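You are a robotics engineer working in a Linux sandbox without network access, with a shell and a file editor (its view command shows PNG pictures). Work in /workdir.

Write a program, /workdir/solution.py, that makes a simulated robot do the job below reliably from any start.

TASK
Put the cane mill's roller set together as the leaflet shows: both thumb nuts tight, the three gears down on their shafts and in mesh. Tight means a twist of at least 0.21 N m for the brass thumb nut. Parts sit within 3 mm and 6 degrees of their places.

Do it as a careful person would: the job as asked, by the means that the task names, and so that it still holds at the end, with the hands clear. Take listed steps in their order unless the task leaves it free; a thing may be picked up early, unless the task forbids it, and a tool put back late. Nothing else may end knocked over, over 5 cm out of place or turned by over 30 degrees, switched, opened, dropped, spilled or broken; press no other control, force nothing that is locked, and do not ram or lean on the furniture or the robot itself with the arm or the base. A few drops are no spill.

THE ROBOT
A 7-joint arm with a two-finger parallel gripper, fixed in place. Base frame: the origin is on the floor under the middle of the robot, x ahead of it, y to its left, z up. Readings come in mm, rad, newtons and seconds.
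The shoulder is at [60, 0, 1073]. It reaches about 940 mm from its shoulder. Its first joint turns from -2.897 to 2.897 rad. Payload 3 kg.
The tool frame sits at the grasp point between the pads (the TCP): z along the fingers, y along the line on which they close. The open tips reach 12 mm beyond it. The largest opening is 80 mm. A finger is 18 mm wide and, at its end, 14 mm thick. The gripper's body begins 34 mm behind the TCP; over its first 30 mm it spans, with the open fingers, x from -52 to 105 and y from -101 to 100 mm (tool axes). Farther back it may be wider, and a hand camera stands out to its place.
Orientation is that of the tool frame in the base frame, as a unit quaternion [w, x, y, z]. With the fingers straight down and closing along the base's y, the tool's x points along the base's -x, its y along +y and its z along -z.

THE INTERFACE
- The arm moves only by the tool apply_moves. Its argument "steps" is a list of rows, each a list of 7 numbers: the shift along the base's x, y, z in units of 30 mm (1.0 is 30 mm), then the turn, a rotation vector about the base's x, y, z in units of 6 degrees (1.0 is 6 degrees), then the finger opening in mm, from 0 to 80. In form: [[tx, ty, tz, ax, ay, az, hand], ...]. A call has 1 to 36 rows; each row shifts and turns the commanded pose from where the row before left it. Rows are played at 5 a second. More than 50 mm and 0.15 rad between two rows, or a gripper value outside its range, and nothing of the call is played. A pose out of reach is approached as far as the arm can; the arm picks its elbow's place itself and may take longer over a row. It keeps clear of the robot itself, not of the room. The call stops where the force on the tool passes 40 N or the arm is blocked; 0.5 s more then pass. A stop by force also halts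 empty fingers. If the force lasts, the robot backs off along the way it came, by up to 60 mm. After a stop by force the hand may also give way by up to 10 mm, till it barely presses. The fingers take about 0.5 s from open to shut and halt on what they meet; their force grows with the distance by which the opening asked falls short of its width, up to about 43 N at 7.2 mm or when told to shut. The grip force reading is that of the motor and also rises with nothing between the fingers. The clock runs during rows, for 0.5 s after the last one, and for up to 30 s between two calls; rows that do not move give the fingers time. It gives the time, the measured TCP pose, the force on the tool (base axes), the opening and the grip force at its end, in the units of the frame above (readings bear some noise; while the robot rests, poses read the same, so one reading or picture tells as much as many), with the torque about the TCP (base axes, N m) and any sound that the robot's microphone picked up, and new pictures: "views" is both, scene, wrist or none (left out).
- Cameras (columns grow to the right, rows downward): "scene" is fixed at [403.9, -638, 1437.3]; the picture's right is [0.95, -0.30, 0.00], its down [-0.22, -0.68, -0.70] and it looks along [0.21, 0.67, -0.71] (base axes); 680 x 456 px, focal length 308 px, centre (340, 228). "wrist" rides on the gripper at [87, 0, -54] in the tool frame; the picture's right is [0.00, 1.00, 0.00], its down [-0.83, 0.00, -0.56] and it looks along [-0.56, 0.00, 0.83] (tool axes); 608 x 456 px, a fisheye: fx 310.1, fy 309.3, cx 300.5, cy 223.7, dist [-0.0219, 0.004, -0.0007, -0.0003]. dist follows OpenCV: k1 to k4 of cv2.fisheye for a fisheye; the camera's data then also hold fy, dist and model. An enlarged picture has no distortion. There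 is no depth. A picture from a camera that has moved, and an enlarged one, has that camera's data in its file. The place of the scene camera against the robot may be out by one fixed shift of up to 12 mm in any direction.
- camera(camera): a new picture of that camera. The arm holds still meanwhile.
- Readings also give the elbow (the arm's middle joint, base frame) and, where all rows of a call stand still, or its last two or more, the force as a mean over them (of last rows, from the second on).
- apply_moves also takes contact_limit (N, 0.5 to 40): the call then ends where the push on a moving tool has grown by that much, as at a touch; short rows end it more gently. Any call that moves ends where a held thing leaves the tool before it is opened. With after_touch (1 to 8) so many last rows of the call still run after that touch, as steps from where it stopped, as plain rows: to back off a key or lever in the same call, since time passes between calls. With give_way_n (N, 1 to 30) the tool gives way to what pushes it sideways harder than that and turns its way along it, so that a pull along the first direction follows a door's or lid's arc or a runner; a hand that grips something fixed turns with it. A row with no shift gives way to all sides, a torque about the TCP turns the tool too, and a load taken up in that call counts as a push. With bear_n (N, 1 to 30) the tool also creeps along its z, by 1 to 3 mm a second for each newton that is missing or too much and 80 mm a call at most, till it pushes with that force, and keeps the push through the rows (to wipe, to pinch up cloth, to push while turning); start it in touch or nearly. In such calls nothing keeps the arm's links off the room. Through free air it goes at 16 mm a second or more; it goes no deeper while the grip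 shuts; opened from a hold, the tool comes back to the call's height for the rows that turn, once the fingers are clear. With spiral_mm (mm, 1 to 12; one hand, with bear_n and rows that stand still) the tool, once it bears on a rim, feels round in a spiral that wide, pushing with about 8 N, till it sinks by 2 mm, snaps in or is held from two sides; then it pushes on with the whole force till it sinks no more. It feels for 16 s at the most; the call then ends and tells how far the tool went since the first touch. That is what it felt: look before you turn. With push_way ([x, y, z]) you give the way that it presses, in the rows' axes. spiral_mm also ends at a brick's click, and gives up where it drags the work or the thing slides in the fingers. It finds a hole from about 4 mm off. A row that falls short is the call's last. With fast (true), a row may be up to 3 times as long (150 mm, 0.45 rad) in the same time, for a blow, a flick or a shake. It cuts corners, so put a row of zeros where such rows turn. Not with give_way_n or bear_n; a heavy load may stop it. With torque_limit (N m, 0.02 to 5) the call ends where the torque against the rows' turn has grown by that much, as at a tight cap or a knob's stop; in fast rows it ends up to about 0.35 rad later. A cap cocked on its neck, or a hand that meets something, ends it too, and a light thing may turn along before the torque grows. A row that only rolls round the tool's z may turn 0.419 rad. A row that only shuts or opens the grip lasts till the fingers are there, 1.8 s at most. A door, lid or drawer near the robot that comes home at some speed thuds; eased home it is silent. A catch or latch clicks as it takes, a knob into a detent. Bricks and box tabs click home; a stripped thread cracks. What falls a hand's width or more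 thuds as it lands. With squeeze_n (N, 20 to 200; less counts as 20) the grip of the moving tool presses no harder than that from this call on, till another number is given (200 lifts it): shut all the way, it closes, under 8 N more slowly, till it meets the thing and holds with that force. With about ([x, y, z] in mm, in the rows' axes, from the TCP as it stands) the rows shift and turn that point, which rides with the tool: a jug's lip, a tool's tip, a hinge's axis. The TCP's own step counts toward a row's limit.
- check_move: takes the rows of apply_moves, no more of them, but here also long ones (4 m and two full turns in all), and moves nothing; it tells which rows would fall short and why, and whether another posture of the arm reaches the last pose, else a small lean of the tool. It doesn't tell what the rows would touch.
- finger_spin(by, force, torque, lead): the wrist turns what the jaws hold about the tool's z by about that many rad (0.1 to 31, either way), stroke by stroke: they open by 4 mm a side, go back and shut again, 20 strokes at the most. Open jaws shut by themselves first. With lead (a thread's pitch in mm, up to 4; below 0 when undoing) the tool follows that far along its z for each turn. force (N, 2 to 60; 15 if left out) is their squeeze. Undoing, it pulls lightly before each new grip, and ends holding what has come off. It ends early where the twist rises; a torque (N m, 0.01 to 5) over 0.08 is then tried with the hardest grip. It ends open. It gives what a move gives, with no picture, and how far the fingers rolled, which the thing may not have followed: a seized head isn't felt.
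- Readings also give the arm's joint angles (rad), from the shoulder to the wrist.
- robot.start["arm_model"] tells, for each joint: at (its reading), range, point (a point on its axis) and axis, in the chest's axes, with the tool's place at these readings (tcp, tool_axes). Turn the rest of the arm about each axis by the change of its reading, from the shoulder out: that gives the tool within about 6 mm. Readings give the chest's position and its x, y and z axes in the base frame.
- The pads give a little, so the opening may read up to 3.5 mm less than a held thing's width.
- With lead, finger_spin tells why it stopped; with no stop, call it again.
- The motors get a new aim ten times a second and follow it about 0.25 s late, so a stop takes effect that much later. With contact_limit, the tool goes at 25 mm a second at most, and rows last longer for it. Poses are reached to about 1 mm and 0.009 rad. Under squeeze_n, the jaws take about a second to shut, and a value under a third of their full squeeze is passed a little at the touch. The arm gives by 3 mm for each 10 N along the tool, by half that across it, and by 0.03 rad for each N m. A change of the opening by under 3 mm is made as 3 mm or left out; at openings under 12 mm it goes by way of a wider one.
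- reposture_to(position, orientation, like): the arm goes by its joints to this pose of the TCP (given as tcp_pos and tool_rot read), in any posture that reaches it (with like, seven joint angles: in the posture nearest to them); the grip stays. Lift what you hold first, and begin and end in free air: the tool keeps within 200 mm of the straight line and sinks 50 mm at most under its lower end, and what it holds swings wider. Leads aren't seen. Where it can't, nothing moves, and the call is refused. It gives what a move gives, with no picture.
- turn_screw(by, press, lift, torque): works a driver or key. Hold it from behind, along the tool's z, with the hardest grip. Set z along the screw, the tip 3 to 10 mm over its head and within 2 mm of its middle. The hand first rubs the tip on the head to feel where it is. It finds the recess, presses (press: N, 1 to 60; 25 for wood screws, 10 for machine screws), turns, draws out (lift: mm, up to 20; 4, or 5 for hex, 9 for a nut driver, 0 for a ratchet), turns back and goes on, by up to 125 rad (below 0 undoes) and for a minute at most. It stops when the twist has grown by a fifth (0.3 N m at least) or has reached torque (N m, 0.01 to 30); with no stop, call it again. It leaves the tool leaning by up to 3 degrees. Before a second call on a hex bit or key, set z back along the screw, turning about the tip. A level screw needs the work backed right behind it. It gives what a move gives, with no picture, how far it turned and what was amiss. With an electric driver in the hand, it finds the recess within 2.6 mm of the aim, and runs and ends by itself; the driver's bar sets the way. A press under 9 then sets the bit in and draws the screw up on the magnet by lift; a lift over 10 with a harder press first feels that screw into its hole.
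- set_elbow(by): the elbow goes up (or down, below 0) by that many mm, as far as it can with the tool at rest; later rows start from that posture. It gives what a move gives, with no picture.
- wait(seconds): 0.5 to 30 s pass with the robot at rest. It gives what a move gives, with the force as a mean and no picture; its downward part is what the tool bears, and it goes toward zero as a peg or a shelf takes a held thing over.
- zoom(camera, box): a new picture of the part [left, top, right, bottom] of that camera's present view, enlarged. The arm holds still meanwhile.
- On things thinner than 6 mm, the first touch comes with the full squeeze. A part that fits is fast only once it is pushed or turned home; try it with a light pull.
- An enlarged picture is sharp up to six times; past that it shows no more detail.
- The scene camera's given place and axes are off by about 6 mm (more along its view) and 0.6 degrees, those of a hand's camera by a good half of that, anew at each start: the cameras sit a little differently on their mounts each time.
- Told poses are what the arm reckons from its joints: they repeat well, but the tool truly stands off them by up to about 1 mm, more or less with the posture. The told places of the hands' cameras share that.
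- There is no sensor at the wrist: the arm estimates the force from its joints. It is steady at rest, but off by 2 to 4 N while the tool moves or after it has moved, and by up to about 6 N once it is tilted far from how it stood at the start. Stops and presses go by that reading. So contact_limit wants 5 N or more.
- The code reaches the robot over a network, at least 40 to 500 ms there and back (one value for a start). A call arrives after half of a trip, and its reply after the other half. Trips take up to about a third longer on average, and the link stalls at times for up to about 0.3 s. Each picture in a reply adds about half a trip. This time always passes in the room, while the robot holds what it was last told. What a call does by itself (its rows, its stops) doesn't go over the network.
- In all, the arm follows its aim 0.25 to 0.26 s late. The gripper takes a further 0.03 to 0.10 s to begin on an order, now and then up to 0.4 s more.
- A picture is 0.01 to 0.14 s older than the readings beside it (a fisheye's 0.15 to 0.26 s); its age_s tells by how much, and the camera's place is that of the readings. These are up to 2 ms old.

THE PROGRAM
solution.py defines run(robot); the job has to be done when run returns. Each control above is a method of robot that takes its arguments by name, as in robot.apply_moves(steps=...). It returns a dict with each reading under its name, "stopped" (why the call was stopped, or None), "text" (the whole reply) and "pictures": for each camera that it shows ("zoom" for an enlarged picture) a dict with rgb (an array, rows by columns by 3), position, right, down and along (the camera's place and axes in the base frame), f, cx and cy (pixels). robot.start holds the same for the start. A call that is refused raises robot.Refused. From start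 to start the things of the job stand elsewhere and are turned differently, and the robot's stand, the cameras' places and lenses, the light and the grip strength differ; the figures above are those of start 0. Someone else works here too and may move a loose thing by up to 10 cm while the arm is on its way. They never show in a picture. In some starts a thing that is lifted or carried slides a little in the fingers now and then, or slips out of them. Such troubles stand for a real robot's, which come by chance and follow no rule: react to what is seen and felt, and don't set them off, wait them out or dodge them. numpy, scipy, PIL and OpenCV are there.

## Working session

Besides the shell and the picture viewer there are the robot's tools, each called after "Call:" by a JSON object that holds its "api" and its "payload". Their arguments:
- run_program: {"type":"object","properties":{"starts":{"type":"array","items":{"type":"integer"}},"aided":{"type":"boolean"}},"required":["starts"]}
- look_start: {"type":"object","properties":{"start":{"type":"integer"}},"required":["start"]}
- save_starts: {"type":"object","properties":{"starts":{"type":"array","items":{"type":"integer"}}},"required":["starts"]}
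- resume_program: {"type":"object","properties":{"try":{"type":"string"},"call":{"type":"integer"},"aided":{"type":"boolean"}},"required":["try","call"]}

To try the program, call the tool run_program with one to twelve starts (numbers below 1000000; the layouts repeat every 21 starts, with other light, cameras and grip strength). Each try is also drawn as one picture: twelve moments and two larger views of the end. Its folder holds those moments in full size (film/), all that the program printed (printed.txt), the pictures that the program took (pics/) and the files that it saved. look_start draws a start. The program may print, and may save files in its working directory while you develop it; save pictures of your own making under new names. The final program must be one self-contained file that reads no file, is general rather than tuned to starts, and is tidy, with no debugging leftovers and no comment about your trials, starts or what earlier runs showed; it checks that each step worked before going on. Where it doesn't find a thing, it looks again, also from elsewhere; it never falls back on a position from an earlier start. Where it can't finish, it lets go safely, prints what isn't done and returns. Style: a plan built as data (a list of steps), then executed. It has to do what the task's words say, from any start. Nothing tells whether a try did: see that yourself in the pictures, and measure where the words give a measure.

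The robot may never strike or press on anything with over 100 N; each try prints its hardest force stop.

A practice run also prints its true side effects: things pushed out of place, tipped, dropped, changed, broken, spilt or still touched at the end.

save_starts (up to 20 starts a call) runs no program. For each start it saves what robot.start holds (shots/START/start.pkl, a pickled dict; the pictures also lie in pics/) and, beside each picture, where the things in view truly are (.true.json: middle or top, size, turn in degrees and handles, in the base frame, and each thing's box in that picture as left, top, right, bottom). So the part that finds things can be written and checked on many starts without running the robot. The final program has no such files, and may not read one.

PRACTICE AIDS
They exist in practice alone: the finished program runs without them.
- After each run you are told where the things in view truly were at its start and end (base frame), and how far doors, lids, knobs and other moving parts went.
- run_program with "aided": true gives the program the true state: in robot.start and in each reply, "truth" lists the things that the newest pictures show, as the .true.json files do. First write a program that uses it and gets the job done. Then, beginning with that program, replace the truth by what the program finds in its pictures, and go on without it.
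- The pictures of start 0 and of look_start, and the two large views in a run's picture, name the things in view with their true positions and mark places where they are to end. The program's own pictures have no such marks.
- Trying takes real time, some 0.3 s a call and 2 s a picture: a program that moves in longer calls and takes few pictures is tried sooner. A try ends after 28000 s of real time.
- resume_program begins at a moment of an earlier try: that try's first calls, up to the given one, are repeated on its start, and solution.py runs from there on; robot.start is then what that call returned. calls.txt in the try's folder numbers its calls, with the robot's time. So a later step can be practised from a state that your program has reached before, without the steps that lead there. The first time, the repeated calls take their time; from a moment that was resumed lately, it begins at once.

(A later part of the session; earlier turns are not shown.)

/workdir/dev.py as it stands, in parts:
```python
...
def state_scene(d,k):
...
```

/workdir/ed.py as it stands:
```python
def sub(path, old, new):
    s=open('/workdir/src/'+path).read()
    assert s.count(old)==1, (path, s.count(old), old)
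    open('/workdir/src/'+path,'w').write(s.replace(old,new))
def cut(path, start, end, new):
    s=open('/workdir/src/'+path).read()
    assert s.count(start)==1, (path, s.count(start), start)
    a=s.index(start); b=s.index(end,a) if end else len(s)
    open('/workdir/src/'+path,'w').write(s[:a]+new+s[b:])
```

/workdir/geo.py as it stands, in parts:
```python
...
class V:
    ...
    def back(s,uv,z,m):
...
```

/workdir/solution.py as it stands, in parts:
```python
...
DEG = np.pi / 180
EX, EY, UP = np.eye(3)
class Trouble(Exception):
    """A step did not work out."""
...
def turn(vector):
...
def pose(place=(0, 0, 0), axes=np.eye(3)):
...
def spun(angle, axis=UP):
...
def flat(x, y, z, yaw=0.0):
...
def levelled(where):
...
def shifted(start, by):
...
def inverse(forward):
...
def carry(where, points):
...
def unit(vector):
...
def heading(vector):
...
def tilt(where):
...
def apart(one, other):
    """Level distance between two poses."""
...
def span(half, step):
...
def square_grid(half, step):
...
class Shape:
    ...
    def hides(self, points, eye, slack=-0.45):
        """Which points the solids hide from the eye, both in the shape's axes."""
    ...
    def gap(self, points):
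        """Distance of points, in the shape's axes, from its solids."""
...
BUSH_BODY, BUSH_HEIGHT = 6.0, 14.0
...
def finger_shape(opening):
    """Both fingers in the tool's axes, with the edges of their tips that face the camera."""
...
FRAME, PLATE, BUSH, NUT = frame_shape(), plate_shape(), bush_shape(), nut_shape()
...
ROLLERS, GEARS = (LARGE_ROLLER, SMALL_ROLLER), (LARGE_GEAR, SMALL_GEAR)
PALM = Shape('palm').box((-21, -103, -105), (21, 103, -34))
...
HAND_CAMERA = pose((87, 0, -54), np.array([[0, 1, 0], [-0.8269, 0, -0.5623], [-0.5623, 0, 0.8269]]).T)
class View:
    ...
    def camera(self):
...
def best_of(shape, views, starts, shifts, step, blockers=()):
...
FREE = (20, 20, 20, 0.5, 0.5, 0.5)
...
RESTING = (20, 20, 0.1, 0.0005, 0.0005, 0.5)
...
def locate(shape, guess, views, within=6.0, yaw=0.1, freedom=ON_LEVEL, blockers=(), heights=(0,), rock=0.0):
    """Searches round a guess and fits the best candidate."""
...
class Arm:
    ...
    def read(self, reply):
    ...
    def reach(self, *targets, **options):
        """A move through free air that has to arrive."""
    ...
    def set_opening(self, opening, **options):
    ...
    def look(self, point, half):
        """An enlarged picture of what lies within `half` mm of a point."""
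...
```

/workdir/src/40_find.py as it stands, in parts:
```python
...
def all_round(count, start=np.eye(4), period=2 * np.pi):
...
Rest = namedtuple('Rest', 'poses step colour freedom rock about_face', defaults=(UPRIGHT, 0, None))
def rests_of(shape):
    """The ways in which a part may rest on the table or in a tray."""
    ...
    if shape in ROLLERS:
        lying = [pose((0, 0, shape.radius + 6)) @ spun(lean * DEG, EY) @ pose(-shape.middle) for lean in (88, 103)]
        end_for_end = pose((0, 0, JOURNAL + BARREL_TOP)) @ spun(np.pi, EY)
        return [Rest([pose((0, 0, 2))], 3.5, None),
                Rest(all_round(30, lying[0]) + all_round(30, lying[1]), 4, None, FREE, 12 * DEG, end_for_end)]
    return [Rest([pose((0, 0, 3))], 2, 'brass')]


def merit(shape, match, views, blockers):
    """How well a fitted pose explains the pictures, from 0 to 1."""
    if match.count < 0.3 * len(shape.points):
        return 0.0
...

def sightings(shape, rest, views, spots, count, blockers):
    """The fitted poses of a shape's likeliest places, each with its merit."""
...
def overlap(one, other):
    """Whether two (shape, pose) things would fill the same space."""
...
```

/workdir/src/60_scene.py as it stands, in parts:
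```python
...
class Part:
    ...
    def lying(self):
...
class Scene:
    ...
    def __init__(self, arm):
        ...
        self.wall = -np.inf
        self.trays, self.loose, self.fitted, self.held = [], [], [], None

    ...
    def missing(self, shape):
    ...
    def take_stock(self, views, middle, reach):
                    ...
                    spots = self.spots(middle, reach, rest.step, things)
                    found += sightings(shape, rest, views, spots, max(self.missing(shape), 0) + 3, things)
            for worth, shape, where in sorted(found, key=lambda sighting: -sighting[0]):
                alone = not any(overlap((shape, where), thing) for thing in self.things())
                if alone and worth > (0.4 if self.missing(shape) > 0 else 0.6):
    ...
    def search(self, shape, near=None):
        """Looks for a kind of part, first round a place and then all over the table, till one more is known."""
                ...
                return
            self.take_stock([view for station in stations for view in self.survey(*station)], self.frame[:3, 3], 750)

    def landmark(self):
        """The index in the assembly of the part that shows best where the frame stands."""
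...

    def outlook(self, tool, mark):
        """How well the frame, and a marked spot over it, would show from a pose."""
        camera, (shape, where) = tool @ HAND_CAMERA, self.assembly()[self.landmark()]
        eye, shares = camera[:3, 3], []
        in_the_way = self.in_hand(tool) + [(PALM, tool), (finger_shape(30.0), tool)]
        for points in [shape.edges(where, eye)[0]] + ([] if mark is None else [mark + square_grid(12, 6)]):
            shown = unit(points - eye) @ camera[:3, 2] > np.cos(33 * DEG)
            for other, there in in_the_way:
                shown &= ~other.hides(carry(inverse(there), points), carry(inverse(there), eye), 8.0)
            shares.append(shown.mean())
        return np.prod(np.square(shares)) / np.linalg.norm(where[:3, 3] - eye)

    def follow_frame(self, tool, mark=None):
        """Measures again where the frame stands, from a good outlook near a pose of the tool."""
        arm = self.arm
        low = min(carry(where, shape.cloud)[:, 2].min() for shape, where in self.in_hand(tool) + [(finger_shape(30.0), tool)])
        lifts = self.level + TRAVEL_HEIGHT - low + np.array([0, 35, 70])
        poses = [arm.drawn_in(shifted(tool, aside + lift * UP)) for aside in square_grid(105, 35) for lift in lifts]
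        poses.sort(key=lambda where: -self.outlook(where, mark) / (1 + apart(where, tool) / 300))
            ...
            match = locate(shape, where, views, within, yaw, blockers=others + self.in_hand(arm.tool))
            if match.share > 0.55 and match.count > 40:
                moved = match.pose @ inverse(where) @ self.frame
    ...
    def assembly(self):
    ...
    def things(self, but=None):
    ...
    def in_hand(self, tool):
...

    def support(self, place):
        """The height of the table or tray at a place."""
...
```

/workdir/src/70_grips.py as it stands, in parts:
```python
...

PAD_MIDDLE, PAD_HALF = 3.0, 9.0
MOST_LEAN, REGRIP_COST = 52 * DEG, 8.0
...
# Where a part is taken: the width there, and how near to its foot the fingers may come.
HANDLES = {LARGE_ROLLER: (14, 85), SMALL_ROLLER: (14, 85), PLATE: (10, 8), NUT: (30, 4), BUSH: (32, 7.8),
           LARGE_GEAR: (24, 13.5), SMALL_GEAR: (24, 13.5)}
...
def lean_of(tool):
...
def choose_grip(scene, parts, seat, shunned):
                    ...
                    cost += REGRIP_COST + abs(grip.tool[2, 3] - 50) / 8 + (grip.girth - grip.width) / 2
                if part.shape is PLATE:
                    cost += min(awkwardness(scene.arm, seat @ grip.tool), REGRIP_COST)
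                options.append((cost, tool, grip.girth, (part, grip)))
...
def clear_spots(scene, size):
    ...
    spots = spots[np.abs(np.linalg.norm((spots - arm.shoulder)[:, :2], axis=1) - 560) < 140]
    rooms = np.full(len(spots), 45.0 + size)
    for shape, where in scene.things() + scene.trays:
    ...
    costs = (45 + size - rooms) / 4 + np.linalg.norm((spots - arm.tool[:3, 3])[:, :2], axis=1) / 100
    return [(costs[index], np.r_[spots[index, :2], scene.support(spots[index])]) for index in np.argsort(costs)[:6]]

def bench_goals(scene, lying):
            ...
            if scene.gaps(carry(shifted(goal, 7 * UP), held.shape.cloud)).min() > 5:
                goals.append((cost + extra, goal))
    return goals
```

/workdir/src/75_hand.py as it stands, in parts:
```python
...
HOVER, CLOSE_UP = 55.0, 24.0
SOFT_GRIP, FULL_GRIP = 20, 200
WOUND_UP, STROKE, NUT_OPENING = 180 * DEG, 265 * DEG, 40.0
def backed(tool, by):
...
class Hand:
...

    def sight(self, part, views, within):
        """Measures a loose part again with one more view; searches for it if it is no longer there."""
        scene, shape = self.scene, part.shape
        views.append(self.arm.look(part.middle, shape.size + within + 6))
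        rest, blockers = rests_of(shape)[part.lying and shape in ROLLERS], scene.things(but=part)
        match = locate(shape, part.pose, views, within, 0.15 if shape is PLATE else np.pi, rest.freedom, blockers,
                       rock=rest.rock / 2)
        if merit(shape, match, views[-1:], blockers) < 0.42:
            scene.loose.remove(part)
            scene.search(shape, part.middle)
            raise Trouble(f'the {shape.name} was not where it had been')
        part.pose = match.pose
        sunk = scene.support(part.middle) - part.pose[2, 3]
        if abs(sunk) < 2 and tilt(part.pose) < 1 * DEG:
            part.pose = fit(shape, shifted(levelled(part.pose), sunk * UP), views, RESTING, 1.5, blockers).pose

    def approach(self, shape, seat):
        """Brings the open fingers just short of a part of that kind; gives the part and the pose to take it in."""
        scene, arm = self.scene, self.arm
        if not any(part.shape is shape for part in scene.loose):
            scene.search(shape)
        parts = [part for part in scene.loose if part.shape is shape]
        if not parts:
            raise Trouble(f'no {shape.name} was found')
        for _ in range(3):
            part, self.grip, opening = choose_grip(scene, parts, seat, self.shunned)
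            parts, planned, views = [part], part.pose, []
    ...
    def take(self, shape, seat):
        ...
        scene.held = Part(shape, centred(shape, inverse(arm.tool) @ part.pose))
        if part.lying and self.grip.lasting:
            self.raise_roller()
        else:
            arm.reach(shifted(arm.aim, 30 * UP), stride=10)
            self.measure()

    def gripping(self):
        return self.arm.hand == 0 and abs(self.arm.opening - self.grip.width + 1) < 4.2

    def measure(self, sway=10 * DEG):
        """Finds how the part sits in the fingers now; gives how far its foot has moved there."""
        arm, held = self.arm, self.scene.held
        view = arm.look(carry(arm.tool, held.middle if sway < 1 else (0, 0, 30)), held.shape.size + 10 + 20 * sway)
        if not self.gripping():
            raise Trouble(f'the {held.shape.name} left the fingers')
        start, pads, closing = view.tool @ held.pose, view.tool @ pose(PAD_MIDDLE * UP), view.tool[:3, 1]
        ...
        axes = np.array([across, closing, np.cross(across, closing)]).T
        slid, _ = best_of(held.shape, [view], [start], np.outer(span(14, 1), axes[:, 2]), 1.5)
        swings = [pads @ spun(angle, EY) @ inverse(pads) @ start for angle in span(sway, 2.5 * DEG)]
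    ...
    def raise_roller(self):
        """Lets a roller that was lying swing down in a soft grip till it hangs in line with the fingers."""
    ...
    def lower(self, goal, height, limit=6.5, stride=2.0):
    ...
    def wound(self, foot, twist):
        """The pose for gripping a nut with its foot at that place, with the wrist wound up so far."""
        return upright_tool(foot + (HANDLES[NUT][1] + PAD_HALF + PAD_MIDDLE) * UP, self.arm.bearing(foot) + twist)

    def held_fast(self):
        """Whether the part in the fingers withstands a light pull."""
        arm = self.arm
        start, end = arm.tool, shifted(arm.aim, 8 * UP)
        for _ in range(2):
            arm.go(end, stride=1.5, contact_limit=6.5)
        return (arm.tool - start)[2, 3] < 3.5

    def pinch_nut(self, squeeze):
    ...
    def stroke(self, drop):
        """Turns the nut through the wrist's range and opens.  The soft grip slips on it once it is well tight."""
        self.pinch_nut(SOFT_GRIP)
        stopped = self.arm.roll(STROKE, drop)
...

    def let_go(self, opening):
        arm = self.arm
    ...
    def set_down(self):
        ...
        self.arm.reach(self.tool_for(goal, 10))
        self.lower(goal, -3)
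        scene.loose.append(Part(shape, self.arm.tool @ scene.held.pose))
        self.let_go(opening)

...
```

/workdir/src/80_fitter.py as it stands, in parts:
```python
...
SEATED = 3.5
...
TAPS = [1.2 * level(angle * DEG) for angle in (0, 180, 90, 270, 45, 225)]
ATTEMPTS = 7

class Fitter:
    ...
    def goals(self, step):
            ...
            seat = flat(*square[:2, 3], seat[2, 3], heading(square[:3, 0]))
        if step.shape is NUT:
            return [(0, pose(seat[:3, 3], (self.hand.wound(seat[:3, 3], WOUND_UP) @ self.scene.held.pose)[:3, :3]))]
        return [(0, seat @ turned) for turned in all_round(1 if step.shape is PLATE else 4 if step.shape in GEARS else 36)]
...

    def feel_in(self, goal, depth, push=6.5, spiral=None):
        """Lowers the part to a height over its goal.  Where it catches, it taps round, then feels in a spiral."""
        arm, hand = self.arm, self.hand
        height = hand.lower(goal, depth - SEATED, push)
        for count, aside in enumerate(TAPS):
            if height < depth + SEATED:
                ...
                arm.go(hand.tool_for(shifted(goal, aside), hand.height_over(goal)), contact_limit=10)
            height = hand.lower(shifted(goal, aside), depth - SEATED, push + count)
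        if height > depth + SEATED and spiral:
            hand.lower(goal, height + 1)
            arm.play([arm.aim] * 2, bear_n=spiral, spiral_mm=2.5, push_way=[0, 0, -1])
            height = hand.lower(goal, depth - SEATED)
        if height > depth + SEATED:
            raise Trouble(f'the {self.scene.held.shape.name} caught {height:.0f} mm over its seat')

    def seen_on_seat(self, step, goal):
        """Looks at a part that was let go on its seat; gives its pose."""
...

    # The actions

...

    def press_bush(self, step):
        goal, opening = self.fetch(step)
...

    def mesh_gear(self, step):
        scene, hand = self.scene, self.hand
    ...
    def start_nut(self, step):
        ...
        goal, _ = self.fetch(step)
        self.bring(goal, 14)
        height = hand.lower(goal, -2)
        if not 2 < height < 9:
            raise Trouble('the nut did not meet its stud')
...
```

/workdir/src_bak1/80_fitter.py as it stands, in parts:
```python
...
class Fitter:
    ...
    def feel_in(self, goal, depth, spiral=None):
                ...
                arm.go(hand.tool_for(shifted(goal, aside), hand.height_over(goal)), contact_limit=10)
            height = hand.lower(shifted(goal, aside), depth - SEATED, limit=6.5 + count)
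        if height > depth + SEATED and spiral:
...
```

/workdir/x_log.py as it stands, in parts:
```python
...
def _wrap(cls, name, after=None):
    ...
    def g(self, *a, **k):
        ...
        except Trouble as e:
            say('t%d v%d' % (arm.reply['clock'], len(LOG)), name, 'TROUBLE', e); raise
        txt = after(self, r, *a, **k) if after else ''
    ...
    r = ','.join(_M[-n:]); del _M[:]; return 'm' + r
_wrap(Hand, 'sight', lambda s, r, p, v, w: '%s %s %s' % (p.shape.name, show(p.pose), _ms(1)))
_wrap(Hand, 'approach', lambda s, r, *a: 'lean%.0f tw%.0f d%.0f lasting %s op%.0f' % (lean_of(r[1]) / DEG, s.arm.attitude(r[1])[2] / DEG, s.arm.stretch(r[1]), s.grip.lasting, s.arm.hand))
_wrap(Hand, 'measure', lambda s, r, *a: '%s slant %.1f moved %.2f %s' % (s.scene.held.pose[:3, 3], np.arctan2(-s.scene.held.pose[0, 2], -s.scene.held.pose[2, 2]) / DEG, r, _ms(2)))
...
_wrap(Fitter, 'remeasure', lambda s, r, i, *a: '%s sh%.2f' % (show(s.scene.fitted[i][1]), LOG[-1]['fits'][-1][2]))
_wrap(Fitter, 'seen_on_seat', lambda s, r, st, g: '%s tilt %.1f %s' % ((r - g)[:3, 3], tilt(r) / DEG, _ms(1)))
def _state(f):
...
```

View /workdir/v/m.png

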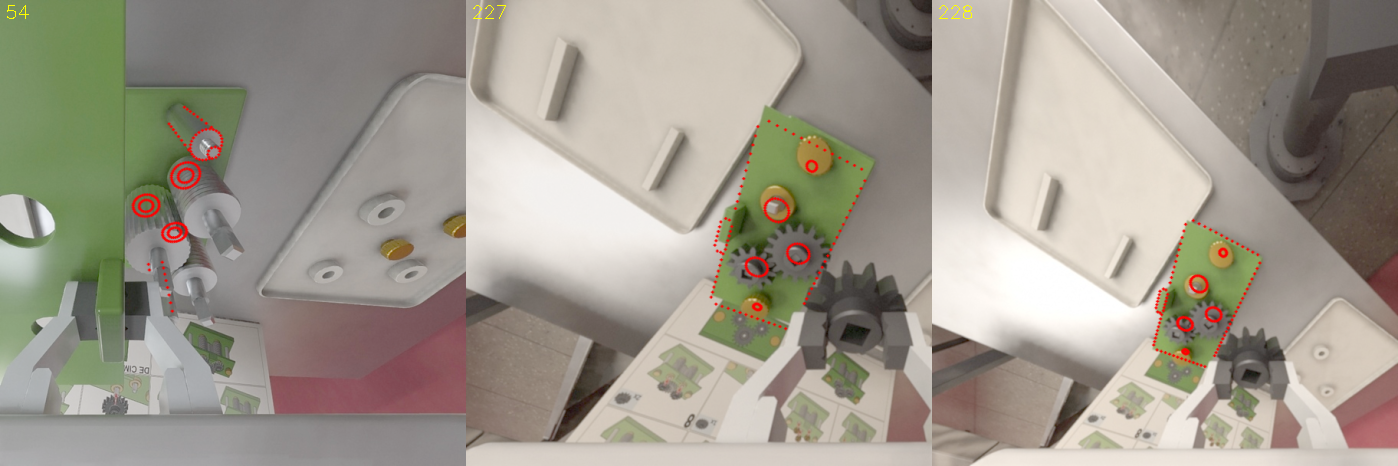

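```bash
cd /workdir
python - <<'E'
from ed import *
p='40_find.py'
sub(p,'''        lying = [pose((0, 0, shape.radius + 6)) @ spun(lean * DEG, EY) @ pose(-shape.middle) for lean in (88, 103)]
''','''        lying = [turned for lean, rise in ((88, 6), (103, 6), (82, 17)) for turned in all_round(
            30, pose((0, 0, shape.radius + rise)) @ spun(lean * DEG, EY) @ pose(-shape.middle))]
''')
sub(p,'''        return [Rest([pose((0, 0, 2))], 3.5, None),
                Rest(all_round(30, lying[0]) + all_round(30, lying[1]), 4, None, FREE, 12 * DEG, end_for_end)]
''','''        return [Rest([pose((0, 0, 2))], 3.5, None), Rest(lying, 4, None, FREE, 12 * DEG, end_for_end)]
''')
sub(p,"    if match.count < 0.3 * len(shape.points):","    if match.count < min(40, 0.3 * len(shape.points)):")
p='60_scene.py'
sub(p,"self.trays, self.loose, self.fitted, self.held = [], [], [], None","self.trays, self.loose, self.fitted, self.phantoms, self.held = [], [], [], [], None")
sub(p,'''                    found += sightings(shape, rest, views, spots, max(self.missing(shape), 0) + 3, things)
            for worth, shape, where in sorted(found, key=lambda sighting: -sighting[0]):
''','''                    found += sightings(shape, rest, views, spots, max(self.missing(shape), 0) + 3 + 6 * way, things)
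            found = [(worth - 0.1 * sum(overlap((shape, where), phantom) for phantom in self.phantoms), shape, where)
                     for worth, shape, where in found]
            for worth, shape, where in sorted(found, key=lambda sighting: -sighting[0]):
''')
sub(p,"self.frame[:3, 3], 750)","self.frame[:3, 3], 680)")
cut(p,"    def outlook(","    def follow_frame(",'''    def outlook(self, tool, mark):
        """How well both ends of the frame, and a marked spot over it, would show from a pose."""
        camera, (shape, where) = tool @ HAND_CAMERA, self.assembly()[self.landmark()]
        eye, shares = camera[:3, 3], []
        in_the_way = self.in_hand(tool) + [(PALM, tool), (finger_shape(30.0), tool)]
        edges = shape.edges(where, eye)[0]
        ends = [edges[side * (edges - where[:3, 3]) @ where[:3, 0] > 60] for side in (-1, 1)]
        for points in [edges, *ends] + ([] if mark is None else [mark + square_grid(12, 6)]):
            shown = unit(points - eye) @ camera[:3, 2] > np.cos(33 * DEG)
            for other, there in in_the_way:
                shown &= ~other.hides(carry(inverse(there), points), carry(inverse(there), eye), 8.0)
            shares.append(shown.mean() + 0.05)
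        return np.prod(shares) ** 1.5 / np.linalg.norm(where[:3, 3] - eye)

''')
sub(p,"match.share > 0.55 and match.count > 40","match.share > 0.48 and match.count > 40")
sub(p,"square_grid(105, 35) for lift","square_grid(140, 35) for lift")

p='70_grips.py'
sub(p,"BUSH: (32, 7.8)","BUSH: (32, 3)")
sub(p,'''                if part.shape is PLATE:
''','''                if part.shape is NUT and lean_of(grip.tool) > DEG:
                    cost += 2 * REGRIP_COST
                if part.shape is PLATE:
''')
cut(p,"    rooms = np.full(len(spots), 45.0 + size)","    return [(costs[index]",'''    costs = np.linalg.norm((spots - arm.tool[:3, 3])[:, :2], axis=1) / 100
    for height, wanted, weight in ((10, 45 + size, 0.25), (80, 130, 0.04)):
        gaps = [shape.gap(carry(inverse(where), spots + height * UP)) + height * (shape not in TALL)
                for shape, where in scene.things() + scene.trays]
        costs += weight * np.maximum(0, wanted - np.min(gaps, axis=0))
''')
sub(p,"+ height * (shape not in TALL)\n                for shape, where in scene.things() + scene.trays]"," for shape, where in scene.things() + scene.trays]")
sub(p,"((10, 45 + size, 0.25), (80, 130, 0.04))","((10, 45 + size, 0.25), (130, 110, 0.05))")
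sub(p,'''                goals.append((cost + extra, goal))
''','''                goals += [(cost + extra + lift, shifted(goal, lift * UP)) for lift in (0, 6)]
''')

p='75_hand.py'
cut(p,"    def sight(","    def approach(",'''    def sight(self, part, views, within):
        """Measures a loose part again with one more view, and tells it from its look-alikes."""
        scene, expected = self.scene, part.shape
        views.append(self.arm.look(part.middle, expected.size + within + 6))
        blockers, found = scene.things(but=part), []
        for shape in next(kind for kind, _ in SEARCHES if expected in kind):
            rest = rests_of(shape)[part.lying and shape in ROLLERS]
            match = locate(shape, part.pose, views, within, 0.15 if shape is PLATE else np.pi, rest.freedom, blockers,
                           rock=rest.rock / 2)
            found.append((merit(shape, match, views[-1:], blockers) + 0.04 * (shape is expected), shape, match.pose))
        worth, shape, where = max(found, key=lambda sighting: sighting[0])
        if worth < 0.53:
            scene.loose.remove(part)
            scene.phantoms.append((expected, part.pose))
            scene.search(expected, part.middle)
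            raise Trouble(f'the {expected.name} was not where it had been')
        part.shape, part.pose = shape, where
        if shape is not expected:
            raise Trouble(f'what was taken for a {expected.name} is a {shape.name}')
        sunk = scene.support(part.middle) - where[2, 3]
        if abs(sunk) < 2 and tilt(where) < 1 * DEG:
            part.pose = fit(shape, shifted(levelled(where), sunk * UP), views, RESTING, 1.5, blockers).pose

''')
sub(p,'''        for _ in range(3):
            part, self.grip''','''        parts = [part for part in parts if scene.on_frame(part)] or parts
        for _ in range(3):
            part, self.grip''')
sub(p,'''        if part.lying and self.grip.lasting:
            self.raise_roller()
        else:
            arm.reach(shifted(arm.aim, 30 * UP), stride=10)
            self.measure()
''','''        if part.lying and self.grip.lasting:
            return self.raise_roller()
        purchase = self.purchase()
        arm.reach(shifted(arm.aim, 30 * UP), stride=10)
        self.measure()
        if self.purchase() < 0.5 * purchase:
            self.lower(part.pose, -3)
            self.let_go(opening)
            raise Trouble(f'the {shape.name} nearly slid out of the fingers')

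    def purchase(self):
        """How far the part reaches in between the fingers."""
        held = self.scene.held
        return FINGERTIP - carry(held.pose, held.shape.cloud)[:, 2].min()
''')
sub(p,"np.outer(span(14, 1), axes[:, 2])","np.outer(np.arange(-32, 15), axes[:, 2])")
sub(p,'''        arm = self.arm
        arm.set_opening(opening)
        self.scene.held = None
        arm.reach(backed(arm.aim, HOVER), stride=15)
''','''        """Opens the fingers and backs off; gives the part, which is now a loose one."""
        scene, arm = self.scene, self.arm
        part = Part(scene.held.shape, arm.tool @ scene.held.pose)
        arm.set_opening(opening)
        scene.held = None
        scene.loose.append(part)
        arm.reach(backed(arm.aim, back), stride=15)
        return part
''')
sub(p,"def let_go(self, opening):","def let_go(self, opening, back=HOVER):")
sub(p,'''        self.lower(goal, -3)
        scene.loose.append(Part(shape, self.arm.tool @ scene.held.pose))
''','''        self.lower(goal, -9)
''')
sub(p,"SOFT_GRIP, FULL_GRIP = 20, 200","SOFT_GRIP, NUT_GRIP, FULL_GRIP = 20, 22, 200")
sub(p,"self.pinch_nut(SOFT_GRIP)","self.pinch_nut(NUT_GRIP)")
sub('70_grips.py',"PAD_MIDDLE, PAD_HALF = 3.0, 9.0","PAD_MIDDLE, PAD_HALF, FINGERTIP = 3.0, 9.0, 12.0")
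sub(p,"(HANDLES[NUT][1] + PAD_HALF + PAD_MIDDLE) * UP","(HANDLES[NUT][1] + FINGERTIP) * UP")
sub('60_scene.py','''    def support(self, place):''','''    def on_frame(self, part):
        return bool((np.abs(carry(inverse(self.frame), part.middle)[:2]) < (110, 62)).all())

    def support(self, place):''')

p='80_fitter.py'
sub(p,'''        if step.shape is NUT:
            return [(0, pose''','''        if step.shape is BUSH:
            seat = shifted(seat, BUSH_BODY * UP)
        if step.shape is NUT:
            return [(0, pose''')
cut(p,"    def seen_on_seat(","    # The actions",'''    def confirm(self, step, goal, part):
        """Looks at a part that was let go on its seat, and counts it as fitted if it is down there."""
        scene, shape = self.scene, step.shape
        view = self.arm.look(carry(goal, shape.middle), shape.size + 12)
        blockers, play = scene.things(but=part), 3 * DEG if shape in (*ROLLERS, PLATE) else 0.001
        starts = [goal @ pose(axes=turn(way)) for way in square_grid(play, 1.5 * DEG)]
        guess, _ = best_of(shape, [view], starts, np.outer(np.arange(-2, 36), UP), 1.5, blockers)
        match = fit(shape, guess, [view], (0.2, 0.2, 3, play, play, 0.1), 2.5, blockers)
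        if merit(shape, match, [view], blockers) < 0.42 or apart(match.pose, goal) > 4:
            raise Trouble(f'the {shape.name} does not show on its seat')
        part.pose = match.pose
        if (match.pose - goal)[2, 3] > SEATED:
            raise Trouble(f'the {shape.name} is not down on its seat')
        scene.loose.remove(part)
        yaw = heading((goal if shape is PLATE else match.pose)[:3, 0])
        scene.fitted.append((shape, inverse(scene.frame) @ flat(*goal[:3, 3], yaw)))

    def finish(self, step, goal, opening):
        if self.hand.lower(goal, -9, limit=8) < -6.5:
            raise Trouble(f'the {step.shape.name} found nothing to rest on')
        self.confirm(step, goal, self.hand.let_go(opening))

''')
cut(p,"    def press_bush(","    def mesh_gear(",'''    def thread_bush(self, step):
        """Slides a bush down its shaft as far as it goes lightly, and lets it go there."""
        goal, opening = self.fetch(step)
        shaft = self.scene.frame @ self.scene.fitted[self.fitted_on(step, ROLLERS)][1]
        over_shaft = pose((*shaft[:2, 3], goal[2, 3]), goal[:3, :3])
        self.bring(over_shaft, 33)
        self.feel_in(over_shaft, 16, spiral=6)
        if self.hand.lower(over_shaft, 4) < 7:
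            self.hand.lower(goal, -2)
        return self.hand.let_go(opening, BUSH_HEIGHT + 4)

    def press_bush(self, step):
        """Presses a bush home with the fingertips on its flange, one to each side of the shaft."""
        scene, arm = self.scene, self.arm
        waiting = [part for part in scene.loose if part.shape is BUSH and apart(part.pose, scene.frame @ step.seat) < 5]
        part = waiting[0] if waiting else self.thread_bush(step)
        seat = scene.frame @ step.seat
        tips = carry(pose(axes=arm.aim[:3, :3]), (-np.clip(100 * arm.aim[2, 0], -PAD_HALF, PAD_HALF), 0, FINGERTIP))
        home = pose(seat[:3, 3] + BUSH_HEIGHT * UP - tips, arm.aim[:3, :3])
        arm.reach(shifted(home, max(part.pose[2, 3] - seat[2, 3] + 4, 10) * UP), opening=STRADDLE, stride=10)
        for push in (28, 31, 34):
            arm.go(shifted(home, -13 * UP), stride=1.5, contact_limit=push)
            if (arm.tool - home)[2, 3] < 1.5:
                break
            arm.go(shifted(arm.aim, 3 * UP))
        arm.reach(shifted(home, HOVER * UP), stride=15)
        self.confirm(step, seat, part)

''')
sub(p,"ATTEMPTS = 7","STRADDLE = 20.0\nATTEMPTS = 8")
sub(p,"height = hand.lower(goal, -2)\n","height = hand.lower(goal, -2, stride=1.2)\n")
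sub(p,"self.bring(goal, 14)\n","self.bring(goal, 12)\n")
sub(p,"def feel_in(self, goal, depth, push=6.5, spiral=None):","def feel_in(self, goal, depth, spiral):")
sub(p,"hand.lower(goal, depth - SEATED, push)\n","hand.lower(goal, depth - SEATED)\n")
sub(p,"push + count)","limit=6.5 + count)")
sub(p,"if height > depth + SEATED and spiral:","if height > depth + SEATED:")
s=open('x_log.py').read()
s=s.replace('''_wrap(Fitter, 'seen_on_seat', lambda s, r, st, g: '%s tilt %.1f %s' % ((r - g)[:3, 3], tilt(r) / DEG, _ms(1)))''','''_wrap(Fitter, 'confirm', lambda s, r, st, g, p: '%s tilt %.1f %s' % ((p.pose - g)[:3, 3], tilt(p.pose) / DEG, _ms(1)))''')
s=s.replace("show(p.pose), _ms(1)))\n_wrap(Hand, 'approach'","show(p.pose), _ms(1 if p.shape is PLATE else 2)))\n_wrap(Hand, 'approach'")
s=s.replace("say('t%d v%d' % (arm.reply['clock'], len(LOG)), name, 'TROUBLE', e); raise","\n            if not hasattr(e, 'told'): say('t%d v%d' % (arm.reply['clock'], len(LOG) - 1), name, 'TROUBLE', e, _ms(2))\n            e.told = 1; raise")
open('x_log.py','w').write(s)
E
./build.sh x_dev.py x_log.py; python -c "
import runpy; runpy.run_path('solution.py')"
```

```text
2013 solution.py
```

```bash
cd /workdir && ls && wc -l src/*.py solution.py && cat build.sh
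```

```text
base.py
build.sh
c1.py
c10.py
c11.py
c12.py
c13.py
c14.py
c15.py
c16.py
c17.py
c18.py
c19.py
c2.py
c20.py
c21.py
c3.py
c4.py
c5.py
c6.py
c7.py
c8.py
c9.py
d1.py
d2.py
d3.py
dev.py
e1.py
e2.py
e3.py
e4.py
e5.py
ed.py
f12.pkl
g1.py
g2.py
g3.py
g4.py
g5.py
geo.py
m12.pkl
m12_6.pkl
m12_7.pkl
mem.txt
mon.sh
mont.py
o1.txt
o2.txt
pics
runs
sc
shots
solution.py
src
src_bak1
start0
t1.py
t2.py
t3.py
t4.py
t5.py
t6.py
t7.py
t8.py
tab.py
v
vw.py
x1.py
x2.py
x3.py
x4.py
x5.py
x6.py
x7.py
x8.py
x9.py
x_dev.py
x_log.py
x_t.py
   100 src/10_head.py
   269 src/20_shapes.py
   271 src/30_vision.py
   129 src/40_find.py
   168 src/50_arm.py
   283 src/60_scene.py
   124 src/70_grips.py
   246 src/75_hand.py
   323 src/80_fitter.py
  2013 solution.py
  3926 total
#!/bin/bash
cd /workdir; cat src/[1-8]*.py "$@" > solution.py; python3 -c "import ast;ast.parse(open('solution.py').read())" && wc -l solution.py
```

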